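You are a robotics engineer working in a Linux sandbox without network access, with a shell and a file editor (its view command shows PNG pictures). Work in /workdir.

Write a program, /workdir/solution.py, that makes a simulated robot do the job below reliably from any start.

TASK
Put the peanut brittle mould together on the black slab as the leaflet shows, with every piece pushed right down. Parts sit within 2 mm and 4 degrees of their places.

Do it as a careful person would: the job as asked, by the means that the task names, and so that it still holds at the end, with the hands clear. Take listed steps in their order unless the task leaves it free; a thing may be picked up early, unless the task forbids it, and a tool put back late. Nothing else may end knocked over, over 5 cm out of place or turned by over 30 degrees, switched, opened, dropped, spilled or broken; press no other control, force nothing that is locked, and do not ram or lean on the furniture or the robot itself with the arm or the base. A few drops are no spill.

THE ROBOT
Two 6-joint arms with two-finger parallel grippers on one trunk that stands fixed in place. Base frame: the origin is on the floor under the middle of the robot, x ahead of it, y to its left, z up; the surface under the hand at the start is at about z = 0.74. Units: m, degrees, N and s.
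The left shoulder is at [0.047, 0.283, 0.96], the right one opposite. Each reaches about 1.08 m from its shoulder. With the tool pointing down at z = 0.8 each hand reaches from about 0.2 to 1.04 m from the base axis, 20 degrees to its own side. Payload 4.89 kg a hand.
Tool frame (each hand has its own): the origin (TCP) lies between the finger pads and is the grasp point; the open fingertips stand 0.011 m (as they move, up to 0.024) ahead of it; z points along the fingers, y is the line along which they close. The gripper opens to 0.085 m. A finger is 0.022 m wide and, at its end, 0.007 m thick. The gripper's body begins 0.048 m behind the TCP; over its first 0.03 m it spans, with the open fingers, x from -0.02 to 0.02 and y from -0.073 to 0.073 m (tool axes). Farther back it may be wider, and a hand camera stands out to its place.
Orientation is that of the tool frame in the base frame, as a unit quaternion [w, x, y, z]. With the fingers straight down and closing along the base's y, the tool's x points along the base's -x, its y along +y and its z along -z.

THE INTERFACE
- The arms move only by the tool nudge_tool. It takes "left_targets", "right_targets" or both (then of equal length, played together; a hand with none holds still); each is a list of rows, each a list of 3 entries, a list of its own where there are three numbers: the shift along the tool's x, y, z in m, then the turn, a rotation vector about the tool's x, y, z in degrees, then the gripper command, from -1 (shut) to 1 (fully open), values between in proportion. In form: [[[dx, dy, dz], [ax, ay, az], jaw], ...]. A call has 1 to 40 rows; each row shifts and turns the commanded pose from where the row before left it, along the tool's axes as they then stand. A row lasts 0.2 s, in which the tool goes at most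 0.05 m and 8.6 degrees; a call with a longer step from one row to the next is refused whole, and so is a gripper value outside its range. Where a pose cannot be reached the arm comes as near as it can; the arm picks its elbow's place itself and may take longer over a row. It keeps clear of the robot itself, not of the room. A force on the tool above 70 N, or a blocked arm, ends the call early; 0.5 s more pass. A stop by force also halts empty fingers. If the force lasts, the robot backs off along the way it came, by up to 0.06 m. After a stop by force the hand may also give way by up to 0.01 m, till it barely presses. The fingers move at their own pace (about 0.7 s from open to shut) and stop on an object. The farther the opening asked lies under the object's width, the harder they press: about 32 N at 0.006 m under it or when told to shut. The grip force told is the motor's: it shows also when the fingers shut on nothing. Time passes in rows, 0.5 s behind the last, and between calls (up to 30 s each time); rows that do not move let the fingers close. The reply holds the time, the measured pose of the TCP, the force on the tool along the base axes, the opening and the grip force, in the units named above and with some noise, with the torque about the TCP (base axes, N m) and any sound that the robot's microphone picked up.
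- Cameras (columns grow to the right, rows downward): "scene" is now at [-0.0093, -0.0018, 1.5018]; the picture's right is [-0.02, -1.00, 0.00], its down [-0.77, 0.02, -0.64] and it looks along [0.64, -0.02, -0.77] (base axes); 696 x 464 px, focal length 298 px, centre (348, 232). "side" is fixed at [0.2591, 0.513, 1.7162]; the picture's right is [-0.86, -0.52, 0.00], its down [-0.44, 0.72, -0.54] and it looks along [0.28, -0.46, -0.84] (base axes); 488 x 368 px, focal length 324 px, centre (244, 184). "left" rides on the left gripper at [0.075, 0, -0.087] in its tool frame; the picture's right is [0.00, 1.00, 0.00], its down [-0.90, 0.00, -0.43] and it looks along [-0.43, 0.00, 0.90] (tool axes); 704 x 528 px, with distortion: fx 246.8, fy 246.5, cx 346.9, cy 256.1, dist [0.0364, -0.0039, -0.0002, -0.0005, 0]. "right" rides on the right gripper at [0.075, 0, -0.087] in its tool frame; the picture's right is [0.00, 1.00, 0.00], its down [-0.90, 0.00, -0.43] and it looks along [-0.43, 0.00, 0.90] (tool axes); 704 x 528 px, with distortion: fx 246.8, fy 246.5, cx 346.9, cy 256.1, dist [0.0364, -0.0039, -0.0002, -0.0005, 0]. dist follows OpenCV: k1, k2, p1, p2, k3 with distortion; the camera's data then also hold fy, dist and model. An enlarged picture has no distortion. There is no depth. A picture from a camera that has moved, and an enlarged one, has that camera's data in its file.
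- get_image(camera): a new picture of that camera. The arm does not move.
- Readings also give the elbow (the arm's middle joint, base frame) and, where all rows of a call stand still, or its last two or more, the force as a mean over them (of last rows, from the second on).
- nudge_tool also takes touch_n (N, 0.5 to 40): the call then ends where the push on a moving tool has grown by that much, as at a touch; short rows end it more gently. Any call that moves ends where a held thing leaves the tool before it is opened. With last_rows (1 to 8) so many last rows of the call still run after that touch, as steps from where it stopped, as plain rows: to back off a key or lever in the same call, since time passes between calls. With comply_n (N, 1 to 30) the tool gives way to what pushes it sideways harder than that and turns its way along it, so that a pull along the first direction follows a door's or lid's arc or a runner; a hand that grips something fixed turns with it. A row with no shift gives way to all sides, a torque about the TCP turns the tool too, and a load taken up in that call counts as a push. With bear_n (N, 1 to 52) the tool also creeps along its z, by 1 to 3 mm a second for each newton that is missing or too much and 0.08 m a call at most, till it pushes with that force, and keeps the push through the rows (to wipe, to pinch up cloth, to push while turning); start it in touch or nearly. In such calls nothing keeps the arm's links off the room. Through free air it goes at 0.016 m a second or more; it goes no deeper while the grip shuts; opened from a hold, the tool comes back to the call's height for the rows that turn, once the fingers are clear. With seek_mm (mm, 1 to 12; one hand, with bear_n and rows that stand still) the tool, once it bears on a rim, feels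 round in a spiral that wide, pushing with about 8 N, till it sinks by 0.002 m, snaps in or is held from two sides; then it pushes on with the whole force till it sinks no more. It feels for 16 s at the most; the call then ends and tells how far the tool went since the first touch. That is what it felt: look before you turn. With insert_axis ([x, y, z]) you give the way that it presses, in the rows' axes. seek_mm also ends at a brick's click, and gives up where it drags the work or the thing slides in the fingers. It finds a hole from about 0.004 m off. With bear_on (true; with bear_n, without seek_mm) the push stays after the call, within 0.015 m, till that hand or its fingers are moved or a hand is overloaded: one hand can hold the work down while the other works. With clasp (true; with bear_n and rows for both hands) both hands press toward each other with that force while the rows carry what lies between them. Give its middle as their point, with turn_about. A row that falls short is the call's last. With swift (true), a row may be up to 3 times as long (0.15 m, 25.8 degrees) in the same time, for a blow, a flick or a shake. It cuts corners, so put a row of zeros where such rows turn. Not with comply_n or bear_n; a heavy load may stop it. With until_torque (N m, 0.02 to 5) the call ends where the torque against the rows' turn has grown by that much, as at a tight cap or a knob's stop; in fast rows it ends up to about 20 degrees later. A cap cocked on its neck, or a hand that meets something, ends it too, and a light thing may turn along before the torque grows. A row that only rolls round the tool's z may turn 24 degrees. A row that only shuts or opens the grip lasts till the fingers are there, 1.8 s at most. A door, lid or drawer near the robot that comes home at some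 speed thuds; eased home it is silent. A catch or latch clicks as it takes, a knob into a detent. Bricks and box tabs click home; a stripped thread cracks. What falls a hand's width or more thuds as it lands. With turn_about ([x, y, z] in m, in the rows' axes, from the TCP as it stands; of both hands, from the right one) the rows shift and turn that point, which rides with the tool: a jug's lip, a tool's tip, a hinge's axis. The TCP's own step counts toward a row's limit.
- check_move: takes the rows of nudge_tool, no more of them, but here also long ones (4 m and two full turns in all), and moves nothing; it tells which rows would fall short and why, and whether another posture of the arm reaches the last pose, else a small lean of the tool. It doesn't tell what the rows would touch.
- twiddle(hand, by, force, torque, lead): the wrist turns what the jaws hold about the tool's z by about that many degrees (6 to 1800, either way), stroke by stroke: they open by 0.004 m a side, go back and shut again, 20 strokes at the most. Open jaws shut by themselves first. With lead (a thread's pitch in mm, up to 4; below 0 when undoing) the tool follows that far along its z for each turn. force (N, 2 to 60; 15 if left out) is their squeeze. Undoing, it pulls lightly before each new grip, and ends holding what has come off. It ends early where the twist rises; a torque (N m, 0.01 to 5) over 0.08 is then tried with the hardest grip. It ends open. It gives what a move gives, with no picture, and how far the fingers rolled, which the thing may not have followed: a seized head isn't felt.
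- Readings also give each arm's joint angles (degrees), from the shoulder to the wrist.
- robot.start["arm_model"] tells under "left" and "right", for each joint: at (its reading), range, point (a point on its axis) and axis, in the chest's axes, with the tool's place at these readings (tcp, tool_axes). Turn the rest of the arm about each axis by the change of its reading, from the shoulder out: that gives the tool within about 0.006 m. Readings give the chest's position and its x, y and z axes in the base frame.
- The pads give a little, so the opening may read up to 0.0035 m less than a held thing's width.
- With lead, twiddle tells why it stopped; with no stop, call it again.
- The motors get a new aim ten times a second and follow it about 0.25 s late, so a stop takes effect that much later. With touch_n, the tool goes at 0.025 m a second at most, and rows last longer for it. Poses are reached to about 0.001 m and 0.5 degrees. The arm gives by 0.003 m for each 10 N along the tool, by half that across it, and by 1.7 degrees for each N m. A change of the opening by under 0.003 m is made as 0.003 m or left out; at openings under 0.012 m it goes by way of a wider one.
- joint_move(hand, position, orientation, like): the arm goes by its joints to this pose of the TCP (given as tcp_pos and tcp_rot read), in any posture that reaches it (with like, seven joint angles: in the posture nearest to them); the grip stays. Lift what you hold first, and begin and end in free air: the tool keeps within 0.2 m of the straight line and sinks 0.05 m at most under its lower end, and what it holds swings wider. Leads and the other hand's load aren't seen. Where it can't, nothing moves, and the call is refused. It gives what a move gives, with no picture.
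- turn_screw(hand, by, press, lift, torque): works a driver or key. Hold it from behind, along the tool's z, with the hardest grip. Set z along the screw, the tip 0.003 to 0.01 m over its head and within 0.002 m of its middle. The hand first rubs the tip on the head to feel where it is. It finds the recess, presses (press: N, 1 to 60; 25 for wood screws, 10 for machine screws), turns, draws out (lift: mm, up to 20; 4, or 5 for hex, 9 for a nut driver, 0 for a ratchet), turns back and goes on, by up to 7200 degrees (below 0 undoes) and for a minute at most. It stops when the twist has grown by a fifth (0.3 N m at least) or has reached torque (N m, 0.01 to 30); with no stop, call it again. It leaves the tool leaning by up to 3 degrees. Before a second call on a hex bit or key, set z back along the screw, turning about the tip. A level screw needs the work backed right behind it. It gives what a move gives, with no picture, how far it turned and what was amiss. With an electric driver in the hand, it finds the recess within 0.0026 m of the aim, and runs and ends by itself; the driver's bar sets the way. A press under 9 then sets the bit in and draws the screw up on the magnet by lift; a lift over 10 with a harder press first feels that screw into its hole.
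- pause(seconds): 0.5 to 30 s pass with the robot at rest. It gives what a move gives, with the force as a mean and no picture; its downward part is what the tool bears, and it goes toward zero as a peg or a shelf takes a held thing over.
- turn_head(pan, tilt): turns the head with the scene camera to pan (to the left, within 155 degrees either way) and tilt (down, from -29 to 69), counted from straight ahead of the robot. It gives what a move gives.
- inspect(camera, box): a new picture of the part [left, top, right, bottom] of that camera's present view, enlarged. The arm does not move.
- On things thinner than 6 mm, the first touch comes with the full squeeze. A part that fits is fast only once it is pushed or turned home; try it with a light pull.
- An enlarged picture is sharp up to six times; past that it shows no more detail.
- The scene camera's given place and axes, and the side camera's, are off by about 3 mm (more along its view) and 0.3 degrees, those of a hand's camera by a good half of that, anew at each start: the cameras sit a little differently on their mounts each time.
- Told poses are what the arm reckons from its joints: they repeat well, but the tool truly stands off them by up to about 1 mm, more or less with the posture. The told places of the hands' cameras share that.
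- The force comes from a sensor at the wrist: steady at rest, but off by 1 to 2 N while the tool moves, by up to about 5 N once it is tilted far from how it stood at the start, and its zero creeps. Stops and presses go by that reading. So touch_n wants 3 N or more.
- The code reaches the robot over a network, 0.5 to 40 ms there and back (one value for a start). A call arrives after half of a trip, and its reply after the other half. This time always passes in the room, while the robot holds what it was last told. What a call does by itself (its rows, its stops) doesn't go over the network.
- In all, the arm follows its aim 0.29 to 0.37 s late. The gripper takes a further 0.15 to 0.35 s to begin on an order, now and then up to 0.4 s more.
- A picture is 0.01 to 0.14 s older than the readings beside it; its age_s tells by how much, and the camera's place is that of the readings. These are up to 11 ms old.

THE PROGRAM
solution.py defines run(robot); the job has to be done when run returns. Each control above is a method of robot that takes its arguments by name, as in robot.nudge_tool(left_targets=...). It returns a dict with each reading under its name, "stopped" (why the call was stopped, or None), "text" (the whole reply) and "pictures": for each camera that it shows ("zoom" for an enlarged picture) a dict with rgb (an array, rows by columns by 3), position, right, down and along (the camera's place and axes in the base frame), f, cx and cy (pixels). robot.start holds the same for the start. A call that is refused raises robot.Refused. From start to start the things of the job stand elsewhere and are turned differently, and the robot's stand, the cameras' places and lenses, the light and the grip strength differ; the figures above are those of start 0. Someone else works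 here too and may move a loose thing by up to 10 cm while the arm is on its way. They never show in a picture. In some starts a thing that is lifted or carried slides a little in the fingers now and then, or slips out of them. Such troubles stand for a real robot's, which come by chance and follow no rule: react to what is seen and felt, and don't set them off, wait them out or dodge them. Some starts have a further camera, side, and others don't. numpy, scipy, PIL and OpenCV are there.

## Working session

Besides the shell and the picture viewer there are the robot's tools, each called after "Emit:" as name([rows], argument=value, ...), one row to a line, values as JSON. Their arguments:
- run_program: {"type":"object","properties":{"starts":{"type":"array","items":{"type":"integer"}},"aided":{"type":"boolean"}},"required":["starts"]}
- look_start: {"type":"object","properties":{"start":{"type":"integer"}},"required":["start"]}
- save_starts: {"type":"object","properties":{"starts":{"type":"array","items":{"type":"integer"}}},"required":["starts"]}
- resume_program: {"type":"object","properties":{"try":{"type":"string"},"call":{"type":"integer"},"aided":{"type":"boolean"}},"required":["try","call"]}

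Start 0 reads:
time_s: 0.0
left_tcp_pos: [0.6294, 0.2331, 1.0822]
left_tcp_rot: [0.0, 0.0, 1.0, 0.0]
left_wrist_force: [0.0, 0.0, 0.0]
left_torque: [0.0, 0.0, 0.0]
left_finger_gap: 0.0852
left_grasp_force: 0.1
left_joint angles: [5.3, 13.0, 0.0, 84.3, 97.3, 90.0, 5.3]
left_elbow: [0.154, 0.4038, 1.3742]
right_tcp_pos: [0.6862, -0.4019, 1.0688]
right_tcp_rot: [0.0, 0.0, 1.0, 0.0]
right_wrist_force: [0.0, 0.0, 0.0]
right_torque: [0.0, 0.0, 0.0]
right_finger_gap: 0.0852
right_grasp_force: 0.1
right_joint angles: [-10.7, 17.0, 0.0, 81.2, 98.2, 90.0, -10.7]
right_elbow: [0.1829, -0.4359, 1.3669]
chest position: [-0.0, 0.0, 0.96]
chest axes: [[1.0, 0.0, 0.0], [0.0, 1.0, 0.0], [0.0, 0.0, 1.0]]
head pan, tilt: [-1.4, 50.2]
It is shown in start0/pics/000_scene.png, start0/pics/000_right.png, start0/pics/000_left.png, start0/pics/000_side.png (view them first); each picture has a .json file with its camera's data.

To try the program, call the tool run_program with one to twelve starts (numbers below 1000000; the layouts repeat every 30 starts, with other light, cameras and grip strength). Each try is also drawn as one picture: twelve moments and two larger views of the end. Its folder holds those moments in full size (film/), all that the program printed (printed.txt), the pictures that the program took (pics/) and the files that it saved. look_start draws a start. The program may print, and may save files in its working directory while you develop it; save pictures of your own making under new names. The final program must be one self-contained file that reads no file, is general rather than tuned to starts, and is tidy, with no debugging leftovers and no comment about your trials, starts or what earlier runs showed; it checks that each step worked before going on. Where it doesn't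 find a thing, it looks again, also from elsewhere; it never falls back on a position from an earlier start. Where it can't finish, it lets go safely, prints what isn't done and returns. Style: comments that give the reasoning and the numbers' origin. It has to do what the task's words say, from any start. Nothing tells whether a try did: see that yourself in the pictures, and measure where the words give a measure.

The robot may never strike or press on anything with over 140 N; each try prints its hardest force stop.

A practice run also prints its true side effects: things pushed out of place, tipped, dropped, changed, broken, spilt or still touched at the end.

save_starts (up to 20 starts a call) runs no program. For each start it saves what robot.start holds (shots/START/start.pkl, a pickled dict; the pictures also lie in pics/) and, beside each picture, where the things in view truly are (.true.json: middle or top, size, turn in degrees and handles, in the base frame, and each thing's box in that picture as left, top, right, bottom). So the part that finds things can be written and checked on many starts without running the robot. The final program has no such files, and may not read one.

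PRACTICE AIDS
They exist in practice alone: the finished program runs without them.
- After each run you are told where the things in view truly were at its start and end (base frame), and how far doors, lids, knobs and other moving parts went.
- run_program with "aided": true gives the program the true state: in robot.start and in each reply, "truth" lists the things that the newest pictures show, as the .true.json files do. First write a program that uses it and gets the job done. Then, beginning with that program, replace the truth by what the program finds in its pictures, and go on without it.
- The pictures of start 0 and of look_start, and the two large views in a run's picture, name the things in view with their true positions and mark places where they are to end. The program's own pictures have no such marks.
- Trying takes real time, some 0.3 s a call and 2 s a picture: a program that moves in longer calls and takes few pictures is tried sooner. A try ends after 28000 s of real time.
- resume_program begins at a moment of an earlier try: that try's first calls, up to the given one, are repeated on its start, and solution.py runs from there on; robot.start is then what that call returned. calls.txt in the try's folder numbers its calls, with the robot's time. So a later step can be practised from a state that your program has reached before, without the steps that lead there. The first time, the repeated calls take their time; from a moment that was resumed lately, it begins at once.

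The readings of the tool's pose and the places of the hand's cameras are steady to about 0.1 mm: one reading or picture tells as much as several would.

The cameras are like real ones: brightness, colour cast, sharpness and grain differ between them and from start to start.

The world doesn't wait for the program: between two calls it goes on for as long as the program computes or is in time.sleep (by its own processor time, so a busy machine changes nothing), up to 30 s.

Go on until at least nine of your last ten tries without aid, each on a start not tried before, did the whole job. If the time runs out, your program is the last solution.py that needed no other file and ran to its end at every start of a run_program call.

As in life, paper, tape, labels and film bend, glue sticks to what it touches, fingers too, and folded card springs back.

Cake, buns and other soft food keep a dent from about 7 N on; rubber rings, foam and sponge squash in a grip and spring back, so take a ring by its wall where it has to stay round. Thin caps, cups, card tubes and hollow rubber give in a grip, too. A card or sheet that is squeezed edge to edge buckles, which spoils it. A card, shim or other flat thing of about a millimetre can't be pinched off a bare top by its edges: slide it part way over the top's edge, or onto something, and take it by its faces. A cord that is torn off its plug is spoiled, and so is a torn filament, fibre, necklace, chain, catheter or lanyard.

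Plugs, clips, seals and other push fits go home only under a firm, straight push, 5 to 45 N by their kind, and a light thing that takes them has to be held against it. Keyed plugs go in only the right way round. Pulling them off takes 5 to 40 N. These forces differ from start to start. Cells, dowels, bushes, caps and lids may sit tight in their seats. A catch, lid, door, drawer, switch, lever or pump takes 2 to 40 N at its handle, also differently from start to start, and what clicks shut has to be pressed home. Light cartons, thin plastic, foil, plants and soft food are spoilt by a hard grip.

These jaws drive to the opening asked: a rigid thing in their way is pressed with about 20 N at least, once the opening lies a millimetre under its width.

```bash
cd /workdir; ls -laR . | head -50; cat start0/pics/*.json; nproc; python3 -V; pip list 2>/dev/null
```

```text
.:
total 16
drwxr-xr-x  4 agent agent 4096 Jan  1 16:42 .
drwxr-xr-x 22 root  root  4096 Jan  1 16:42 ..
drwxr-xr-x  2 agent agent 4096 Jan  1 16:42 pics
drwxr-xr-x  3 agent agent 4096 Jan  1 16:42 start0

./pics:
total 8
drwxr-xr-x 2 agent agent 4096 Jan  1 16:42 .
drwxr-xr-x 4 agent agent 4096 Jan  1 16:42 ..

./start0:
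total 12
drwxr-xr-x 3 agent agent 4096 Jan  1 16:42 .
drwxr-xr-x 4 agent agent 4096 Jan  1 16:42 ..
drwxr-xr-x 2 agent agent 4096 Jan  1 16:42 pics

./start0/pics:
total 1716
drwxr-xr-x 2 agent agent   4096 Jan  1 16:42 .
drwxr-xr-x 3 agent agent   4096 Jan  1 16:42 ..
-rw-r--r-- 1 agent agent    274 Jan  1  1970 000_left.json
-rw-r--r-- 1 agent agent 557025 Jan  1  1970 000_left.png
-rw-r--r-- 1 agent agent    276 Jan  1  1970 000_right.json
-rw-r--r-- 1 agent agent 401928 Jan  1  1970 000_right.png
-rw-r--r-- 1 agent agent    201 Jan  1  1970 000_scene.json
-rw-r--r-- 1 agent agent 495553 Jan  1  1970 000_scene.png
-rw-r--r-- 1 agent agent    195 Jan  1  1970 000_side.json
-rw-r--r-- 1 agent agent 270429 Jan  1  1970 000_side.png
{"position": [0.5544, 0.2328, 1.1689], "right": [0.0005, 1.0, -0.0014], "down": [0.902, 0.0002, 0.4318], "along": [0.4318, -0.0015, -0.902], "f": 246.8, "cx": 346.9, "cy": 256.1, "fy": 246.5, "dist": [0.0364, -0.0039, -0.0002, -0.0005, 0], "model": "radial", "age_s": 0.049}{"position": [0.6112, -0.4022, 1.1564], "right": [0.0008, 1.0, -0.0012], "down": [0.9019, -0.0002, 0.432], "along": [0.432, -0.0014, -0.9019], "f": 246.8, "cx": 346.9, "cy": 256.1, "fy": 246.5, "dist": [0.0364, -0.0039, -0.0002, -0.0005, 0], "model": "radial", "age_s": 0.041}{"position": [-0.0093, -0.0018, 1.5018], "right": [-0.0242, -0.9997, 0.0], "down": [-0.7685, 0.0186, -0.6395], "along": [0.6394, -0.0155, -0.7688], "f": 298.4, "cx": 348.0, "cy": 232.0, "age_s": 0.028}{"position": [0.2591, 0.513, 1.7162], "right": [-0.8553, -0.5182, 0.0], "down": [-0.436, 0.7197, -0.5403], "along": [0.28, -0.4621, -0.8415], "f": 323.5, "cx": 244.0, "cy": 184.0, "age_s": 0.048}2
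Python 3.13.15
```

View /workdir/start0/pics/000_scene.png

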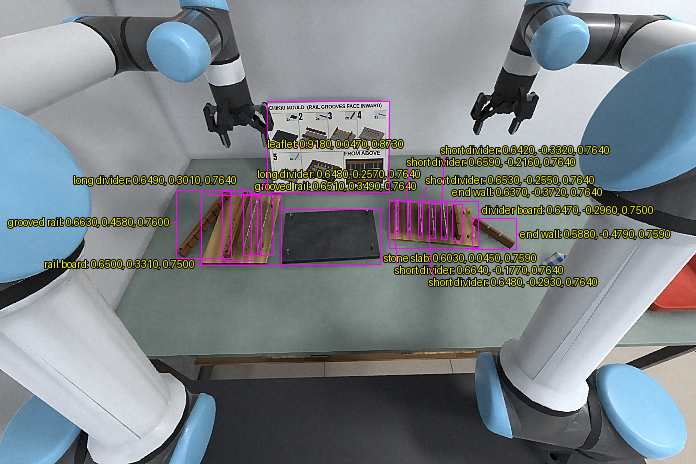

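View /workdir/start0/pics/000_right.png

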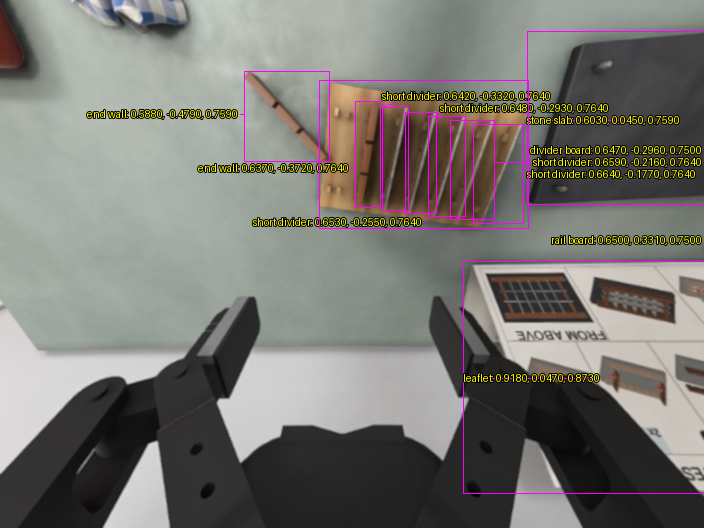

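View /workdir/start0/pics/000_left.png

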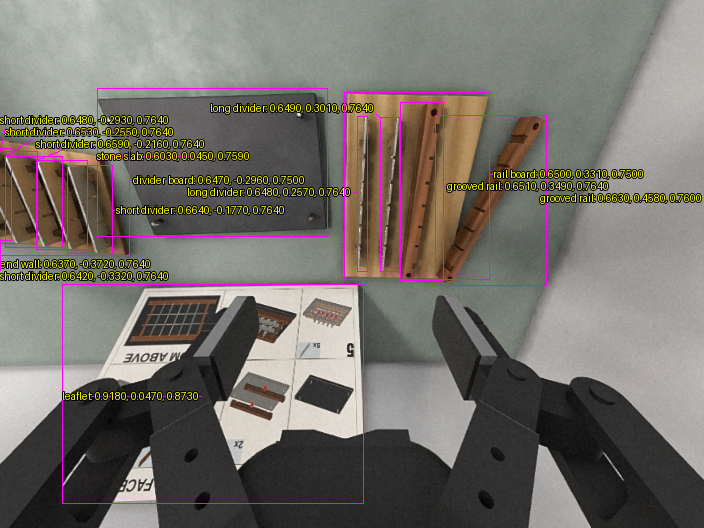

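View /workdir/start0/pics/000_side.png

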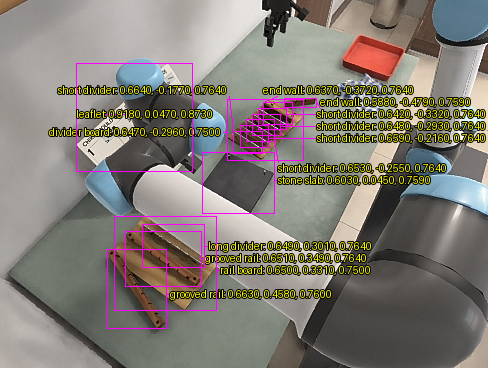

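Emit:
save_starts(starts=[0,1,2,3,4,5,6,7,8,9,10,11,12,13,14,15,16,17,18,19])

```text
shots/0: start.pkl, pics/000_scene.true.json, pics/000_right.true.json, pics/000_left.true.json, pics/000_side.true.json
shots/1: start.pkl, pics/000_scene.true.json, pics/000_right.true.json, pics/000_left.true.json, pics/000_side.true.json
shots/2: start.pkl, pics/000_scene.true.json, pics/000_right.true.json, pics/000_left.true.json, pics/000_side.true.json
shots/3: start.pkl, pics/000_scene.true.json, pics/000_right.true.json, pics/000_left.true.json, pics/000_side.true.json
shots/4: start.pkl, pics/000_scene.true.json, pics/000_right.true.json, pics/000_left.true.json, pics/000_side.true.json
shots/5: start.pkl, pics/000_scene.true.json, pics/000_right.true.json, pics/000_left.true.json, pics/000_side.true.json
shots/6: start.pkl, pics/000_scene.true.json, pics/000_right.true.json, pics/000_left.true.json, pics/000_side.true.json
shots/7: start.pkl, pics/000_scene.true.json, pics/000_right.true.json, pics/000_left.true.json, pics/000_side.true.json
shots/8: start.pkl, pics/000_scene.true.json, pics/000_right.true.json, pics/000_left.true.json, pics/000_side.true.json
shots/9: start.pkl, pics/000_scene.true.json, pics/000_right.true.json, pics/000_left.true.json, pics/000_side.true.json
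shots/10: start.pkl, pics/000_scene.true.json, pics/000_right.true.json, pics/000_left.true.json, pics/000_side.true.json
shots/11: start.pkl, pics/000_scene.true.json, pics/000_right.true.json, pics/000_left.true.json, pics/000_side.true.json
shots/12: start.pkl, pics/000_scene.true.json, pics/000_right.true.json, pics/000_left.true.json, pics/000_side.true.json
shots/13: start.pkl, pics/000_scene.true.json, pics/000_right.true.json, pics/000_left.true.json, pics/000_side.true.json
shots/14: start.pkl, pics/000_scene.true.json, pics/000_right.true.json, pics/000_left.true.json, pics/000_side.true.json
shots/15: start.pkl, pics/000_scene.true.json, pics/000_right.true.json, pics/000_left.true.json, pics/000_side.true.json
shots/16: start.pkl, pics/000_scene.true.json, pics/000_right.true.json, pics/000_left.true.json, pics/000_side.true.json
shots/17: start.pkl, pics/000_scene.true.json, pics/000_right.true.json, pics/000_left.true.json, pics/000_side.true.json
shots/18: start.pkl, pics/000_scene.true.json, pics/000_right.true.json, pics/000_left.true.json, pics/000_side.true.json
shots/19: start.pkl, pics/000_scene.true.json, pics/000_right.true.json, pics/000_left.true.json, pics/000_side.true.json
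```

```bash
cd /workdir; cat > solution.py <<'E'
import pickle
def run(robot):
    print({k:v for k,v in robot.start.items() if k not in('pictures',)})
    r=robot.inspect(camera='scene', box=[260,95,400,195])
    print(r['text'])
    r=robot.inspect(camera='scene', box=[265,98,335,150])
    r=robot.inspect(camera='scene', box=[325,98,395,150])
    r=robot.inspect(camera='scene', box=[265,145,335,195])
    r=robot.inspect(camera='scene', box=[325,145,395,195])
    r=robot.inspect(camera='left', box=[340,80,560,290])
    r=robot.inspect(camera='right', box=[240,60,540,240])
    r=robot.inspect(camera='left', box=[110,280,250,370])
    print(r.keys(), {k:(v if k!='rgb' else v.shape) for k,v in r['pictures']['zoom'].items()})
E
```

```text
(no output)
```

Emit:
run_program(starts=[0], aided=true)

```text
start 0: the program ran to its end; ended at 0 s after 8 calls; force stops 0; side effects: none; picture: runs/002_start0/film.png
truly, at the start (base frame, m): stone slab middle [0.603, 0.045, 0.759], turned -88.0 degrees; grooved rail middle [0.663, 0.458, 0.76], turned -18.0 degrees; grooved rail middle [0.651, 0.349, 0.764], turned 179.0 degrees; long divider middle [0.649, 0.301, 0.764], turned -1.0 degrees; long divider middle [0.648, 0.257, 0.764], turned -1.0 degrees; end wall middle [0.637, -0.372, 0.764], turned -8.0 degrees; end wall middle [0.588, -0.479, 0.759], turned 44.0 degrees; short divider middle [0.664, -0.177, 0.764], turned -8.0 degrees; short divider middle [0.659, -0.216, 0.764], turned -8.0 degrees; short divider middle [0.653, -0.255, 0.764], turned -8.0 degrees; short divider middle [0.648, -0.293, 0.764], turned -8.0 degrees; short divider middle [0.642, -0.332, 0.764], turned -8.0 degrees; divider board middle [0.647, -0.296, 0.75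], turned -98.0 degrees; rail board middle [0.65, 0.331, 0.75], turned -91.0 degrees; leaflet middle [0.918, 0.047, 0.873], turned -89.0 degrees
truly, at the end (base frame, m): stone slab middle [0.603, 0.045, 0.759], turned -88.0 degrees; grooved rail middle [0.663, 0.458, 0.76], turned -18.0 degrees; grooved rail middle [0.651, 0.349, 0.764], turned 179.0 degrees; long divider middle [0.649, 0.301, 0.764], turned -1.0 degrees; long divider middle [0.648, 0.257, 0.764], turned -1.0 degrees; end wall middle [0.637, -0.372, 0.764], turned -8.0 degrees; end wall middle [0.588, -0.479, 0.759], turned 44.0 degrees; short divider middle [0.664, -0.177, 0.764], turned -8.0 degrees; short divider middle [0.659, -0.216, 0.764], turned -8.0 degrees; short divider middle [0.653, -0.255, 0.764], turned -8.0 degrees; short divider middle [0.648, -0.293, 0.764], turned -8.0 degrees; short divider middle [0.642, -0.332, 0.764], turned -8.0 degrees; divider board middle [0.647, -0.296, 0.75], turned -98.0 degrees; rail board middle [0.65, 0.331, 0.75], turned -91.0 degrees; leaflet middle [0.918, 0.047, 0.873], turned -89.0 degrees
, 'size': [0.137, 0.003, 0.028], 'yaw': -8.0, 'tilt': 0, 'foot_top_z': [0.75, 0.778]}, {'name': 'short divider', 'centre': [0.642, -0.332, 0.764], 'size': [0.137, 0.003, 0.028], 'yaw': -8.0, 'tilt': 0, 'foot_top_z': [0.75, 0.778]}, {'name': 'divider board', 'centre': [0.647, -0.296, 0.75], 'size': [0.28, 0.17, 0.021], 'yaw': -98.0, 'tilt': 0, 'foot_top_z': [0.74, 0.761]}, {'name': 'rail board', 'centre': [0.65, 0.331, 0.75], 'size': [0.2, 0.3, 0.021], 'yaw': -91.0, 'tilt': 0, 'foot_top_z': [0.74, 0.761]}, {'name': 'leaflet', 'centre': [0.918, 0.047, 0.873], 'size': [0.42, 0.193, 0.265], 'yaw': -89.0, 'tilt': 0, 'foot_top_z': [0.74, 1.005]}], 'arm_model':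 {'left': {'at': [5.26, 12.96, 0.0, 84.34, 97.3, 90.01, 5.27], 'range': [[-170.0, 170.0], [-95.0, 112.0], [0.0, 0.0], [2.0, 164.0], [-66.0, 273.0], [-170.0, 170.0], [-175.0, 175.0]], 'point': [[0.06, 0.42, 0.0], [0.0473, 0.2826, 0.0], [0.0473, 0.2826, 0.0], [0.1543, 0.4043, 0.4142], [0.5415, 0.3686, 0.3643], [0.5298, 0.2422, 0.3643], [0.6294, 0.233, 0.2643]], 'axis': [[0.0, 0.0, -1.0], [0.0917, 0.9958, 0.0], [0.0, 0.0, 0.0], [0.0917, 0.9958, 0.0], [-0.0917, -0.9958, 0.0], [0.9958, -0.0917, 0.0], [0.0, -0.0002, 1.0]], 'slides': [False, False, False, False, False, False, False], 'tcp': [0.6294, 0.233, 0.1223], 'tool_axes': [[-1.0, -0.0001, 0.0], [-0.0001, 1.0, 0.0002], [0.0, 0.0002, -1.0]]}, 'right': {'at': [-10.69, 16.95, 0.0, 81.25, 98.21, 89.99, -10.67], 'range': [[-170.0, 170.0], [-95.0, 112.0], [0.0, 0.0], [2.0, 164.0], [-66.0, 273.0], [-170.0, 170.0], [-175.0, 175.0]], 'point': [[0.06, -0.42, 0.0], [0.0856, -0.2844, 0.0], [0.0856, -0.2844, 0.0], [0.1831, -0.4361, 0.4065], [0.5643, -0.5081, 0.3506], [0.5879, -0.3833, 0.3506], [0.6862, -0.4018, 0.2506]], 'axis': [[0.0, 0.0, 1.0], [0.1855, 0.9827, 0.0], [0.0, 0.0, 0.0], [0.1855, 0.9827, 0.0], [-0.1855, -0.9827, 0.0], [-0.9827, 0.1855, -0.0001], [0.0002, 0.0002, -1.0]], 'slides': [False, False, False, False, False, False, False], 'tcp': [0.6862, -0.4018, 0.1086], 'tool_axes': [[-1.0, 0.0002, -0.0002], [0.0002, 1.0, 0.0002], [0.0002, 0.0002, -1.0]]}}}
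4.64 times; it has an f, cx and cy of its own
dict_keys(['stopped', 'text', '5.24 times; it has an f, cx and cy of its own', 'truth', 'pictures']) {'position': array([0.5544, 0.2328, 1.1687]), 'right': array([ 7.0e-04,  1.0e+00, -1.7e-03]), 'down': array([9.023e-01, 1.000e-04, 4.311e-01]), 'along': array([ 0.4311, -0.0018, -0.9023]), 'f': 1293.5, 'cx': 1205.2, 'cy': -93.9, 'age_s': 0.046, 'rgb': (525, 704, 3)}
```

```bash
cd /workdir; ls -R runs/002_start0; cat runs/002_start0/calls.txt; cat shots/0/pics/000_scene.true.json; head -c 3000 runs/002_start0/printed.txt
```

```text
runs/002_start0:
calls.txt
film
film.png
pics
printed.txt
solution.py

runs/002_start0/film:
00_0s.png
01_0s.png
02_0s.png
03_0s.png
04_0s.png
05_0s.png
06_0s.png
07_0s.png
08_0s.png
09_0s.png
10_0s.png
11_0s.png

runs/002_start0/pics:
000_left.json
000_left.png
000_right.json
000_right.png
000_scene.json
000_scene.png
000_side.json
000_side.png
001_zoom.json
001_zoom.png
002_zoom.json
002_zoom.png
003_zoom.json
003_zoom.png
004_zoom.json
004_zoom.png
005_zoom.json
005_zoom.png
006_zoom.json
006_zoom.png
007_zoom.json
007_zoom.png
008_zoom.json
008_zoom.png
1 0.0 s inspect
2 0.1 s inspect
3 0.1 s inspect
4 0.1 s inspect
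5 0.1 s inspect
6 0.1 s inspect
7 0.1 s inspect
8 0.1 s inspect
{"time_s": 0.0, "things": [{"name": "stone slab", "centre": [0.603, 0.045, 0.759], "size": [0.3, 0.2, 0.038], "yaw": -88.0, "tilt": 0, "foot_top_z": [0.74, 0.778], "box": [281, 209, 380, 264]}, {"name": "grooved rail", "centre": [0.663, 0.458, 0.76], "size": [0.276, 0.022, 0.028], "yaw": -18.0, "tilt": 8, "foot_top_z": [0.74, 0.781], "box": [176, 190, 231, 258]}, {"name": "grooved rail", "centre": [0.651, 0.349, 0.764], "size": [0.276, 0.022, 0.028], "yaw": 179.0, "tilt": 0, "foot_top_z": [0.75, 0.778], "box": [222, 191, 251, 260]}, {"name": "long divider", "centre": [0.649, 0.301, 0.764], "size": [0.242, 0.003, 0.028], "yaw": -1.0, "tilt": 0, "foot_top_z": [0.75, 0.778], "box": [243, 194, 261, 255]}, {"name": "long divider", "centre": [0.648, 0.257, 0.764], "size": [0.242, 0.003, 0.028], "yaw": -1.0, "tilt": 0, "foot_top_z": [0.75, 0.778], "box": [257, 195, 273, 255]}, {"name": "end wall", "centre": [0.637, -0.372, 0.764], "size": [0.137, 0.01, 0.028], "yaw": -8.0, "tilt": 0, "foot_top_z": [0.75, 0.778], "box": [452, 204, 462, 240]}, {"name": "end wall", "centre": [0.588, -0.479, 0.759], "size": [0.137, 0.01, 0.028], "yaw": 44.0, "tilt": 5, "foot_top_z": [0.74, 0.779], "box": [472, 218, 516, 249]}, {"name": "short divider", "centre": [0.664, -0.177, 0.764], "size": [0.137, 0.003, 0.028], "yaw": -8.0, "tilt": 0, "foot_top_z": [0.75, 0.778], "box": [395, 199, 398, 234]}, {"name": "short divider", "centre": [0.659, -0.216, 0.764], "size": [0.137, 0.003, 0.028], "yaw": -8.0, "tilt": 0, "foot_top_z": [0.75, 0.778], "box": [407, 200, 410, 236]}, {"name": "short divider", "centre": [0.653, -0.255, 0.764], "size": [0.137, 0.003, 0.028], "yaw": -8.0, "tilt": 0, "foot_top_z": [0.75, 0.778], "box": [418, 201, 422, 237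]}, {"name": "short divider", "centre": [0.648, -0.293, 0.764], "size": [0.137, 0.003, 0.028], "yaw": -8.0, "tilt": 0, "foot_top_z": [0.75, 0.778], "box": [429, 202, 435, 238]}, {"name": "short divider", "centre": [0.642, -0.332, 0.764], "size": [0.137, 0.003, 0.028], "yaw": -8.0, "tilt": 0, "foot_top_z": [0.75, 0.778], "box": [441, 203, 447, 239]}, {"name": "divider board", "centre": [0.647, -0.296, 0.75], "size": [0.28, 0.17, 0.021], "yaw": -98.0, "tilt": 0, "foot_top_z": [0.74, 0.761], "box": [389, 201, 478, 248]}, {"name": "rail board", "centre": [0.65, 0.331, 0.75], "size": [0.2, 0.3, 0.021], "yaw": -91.0, "tilt": 0, "foot_top_z": [0.74, 0.761], "box": [201, 195, 281, 265]}, {"name": "leaflet", "centre": [0.918, 0.047, 0.873], "size": [0.42, 0.193, 0.265], "yaw": -89.0, "tilt": 0, "foot_top_z": [0.74, 1.005], "box": [267, 101, 389, 192]}]}{'stopped': None, 'text': 'time_s: 0.0\nleft_tcp_pos: [0.6294, 0.2331, 1.0822]\nleft_tcp_rot: [0.0, 0.0, 1.0, 0.0]\nleft_wrist_force: [0.0, 0.0, 0.0]\nleft_torque: [0.0, 0.0, 0.0]\nleft_finger_gap: 0.0852\nleft_grasp_force: 0.1\nleft_joint angles: [5.3, 13.0, 0.0, 84.3, 97.3, 90.0, 5.3]\nleft_elbow: [0.154, 0.4038, 1.3742]\nright_tcp_pos: [0.6862, -0.4019, 1.0688]\nright_tcp_rot: [0.0, 0.0, 1.0, 0.0]\nright_wrist_force: [0.0, 0.0, 0.0]\nright_torque: [0.0, 0.0, 0.0]\nright_finger_gap: 0.0852\nright_grasp_force: 0.1\nright_joint angles: [-10.7, 17.0, 0.0, 81.2, 98.2, 90.0, -10.7]\nright_elbow: [0.1829, -0.4359, 1.3669]\nchest position: [-0.0, 0.0, 0.96]\nchest axes: [[1.0, 0.0, 0.0], [0.0, 1.0, 0.0], [0.0, 0.0, 1.0]]\nhead pan, tilt: [-1.4, 50.2]', 'time_s': 0.0, 'left_tcp_pos': [0.6294, 0.2331, 1.0822], 'left_tcp_rot': [0.0, 0.0, 1.0, 0.0], 'left_wrist_force': [0.0, 0.0, 0.0], 'left_torque': [0.0, 0.0, 0.0], 'left_finger_gap': 0.0852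, 'left_grasp_force': 0.1, 'left_joint angles': [5.3, 13.0, 0.0, 84.3, 97.3, 90.0, 5.3], 'left_elbow': [0.154, 0.4038, 1.3742], 'right_tcp_pos': [0.6862, -0.4019, 1.0688], 'right_tcp_rot': [0.0, 0.0, 1.0, 0.0], 'right_wrist_force': [0.0, 0.0, 0.0], 'right_torque': [0.0, 0.0, 0.0], 'right_finger_gap': 0.0852, 'right_grasp_force': 0.1, 'right_joint angles': [-10.7, 17.0, 0.0, 81.2, 98.2, 90.0, -10.7], 'right_elbow': [0.1829, -0.4359, 1.3669], 'chest position': [-0.0, 0.0, 0.96], 'chest axes': [[1.0, 0.0, 0.0], [0.0, 1.0, 0.0], [0.0, 0.0, 1.0]], 'head pan, tilt': [-1.4, 50.2], 'truth': [{'name': 'stone slab', 'centre': [0.603, 0.045, 0.759], 'size': [0.3, 0.2, 0.038], 'yaw': -88.0, 'tilt': 0, 'foot_top_z': [0.74, 0.778]}, {'name': 'grooved rail', 'centre': [0.663, 0.458, 0.76], 'size': [0.276, 0.022, 0.028], 'yaw': -18.0, 'tilt': 8, 'foot_top_z': [0.74, 0.781]}, {'name': 'grooved rail', 'centre': [0.651, 0.349, 0.764], 'size': [0.276, 0.022, 0.028], 'yaw': 179.0, 'tilt': 0, 'foot_top_z': [0.75, 0.778]}, {'name': 'long divider', 'centre': [0.649, 0.301, 0.764], 'size': [0.242, 0.003, 0.028], 'yaw': -1.0, 'tilt': 0, 'foot_top_z': [0.75, 0.778]}, {'name': 'long divider', 'centre': [0.648, 0.257, 0.764], 'size': [0.242, 0.003, 0.028], 'yaw': -1.0, 'tilt': 0, 'foot_top_z': [0.75, 0.778]}, {'name': 'end wall', 'centre': [0.637, -0.372, 0.764], 'size': [0.137, 0.01, 0.028], 'yaw': -8.0, 'tilt': 0, 'foot_top_z': [0.75, 0.778]}, {'name': 'end wall', 'centre': [0.588, -0.479, 0.759], 'size': [0.137, 0.01, 0.028], 'yaw': 44.0, 'tilt': 5, 'foot_top_z': [0.74, 0.779]}, {'name': 'short divider', 'centre': [0.664, -0.177, 0.764], 'size': [0.137, 0.003, 0.028], 'yaw': -8.0, 'tilt': 0, 'foot_top_z': [0.75, 0.778]}, {'name': 'short divider', 'centre': [0.659, -0.216, 0.764], 'size': [0.137,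 0.003, 0.028], 'yaw': -8.0, 'tilt': 0, 'foot_top_z': [0.75, 0.778]}, {'name': 'short divider', 'centre': [0.653, -0.255, 0.764], 'size': [0.137, 0.003, 0.028], 'yaw': -8.0, 'tilt': 0, 'foot_top_z': [0.75, 0.778]}, {'name': 'short divider', 'centre': [0
```

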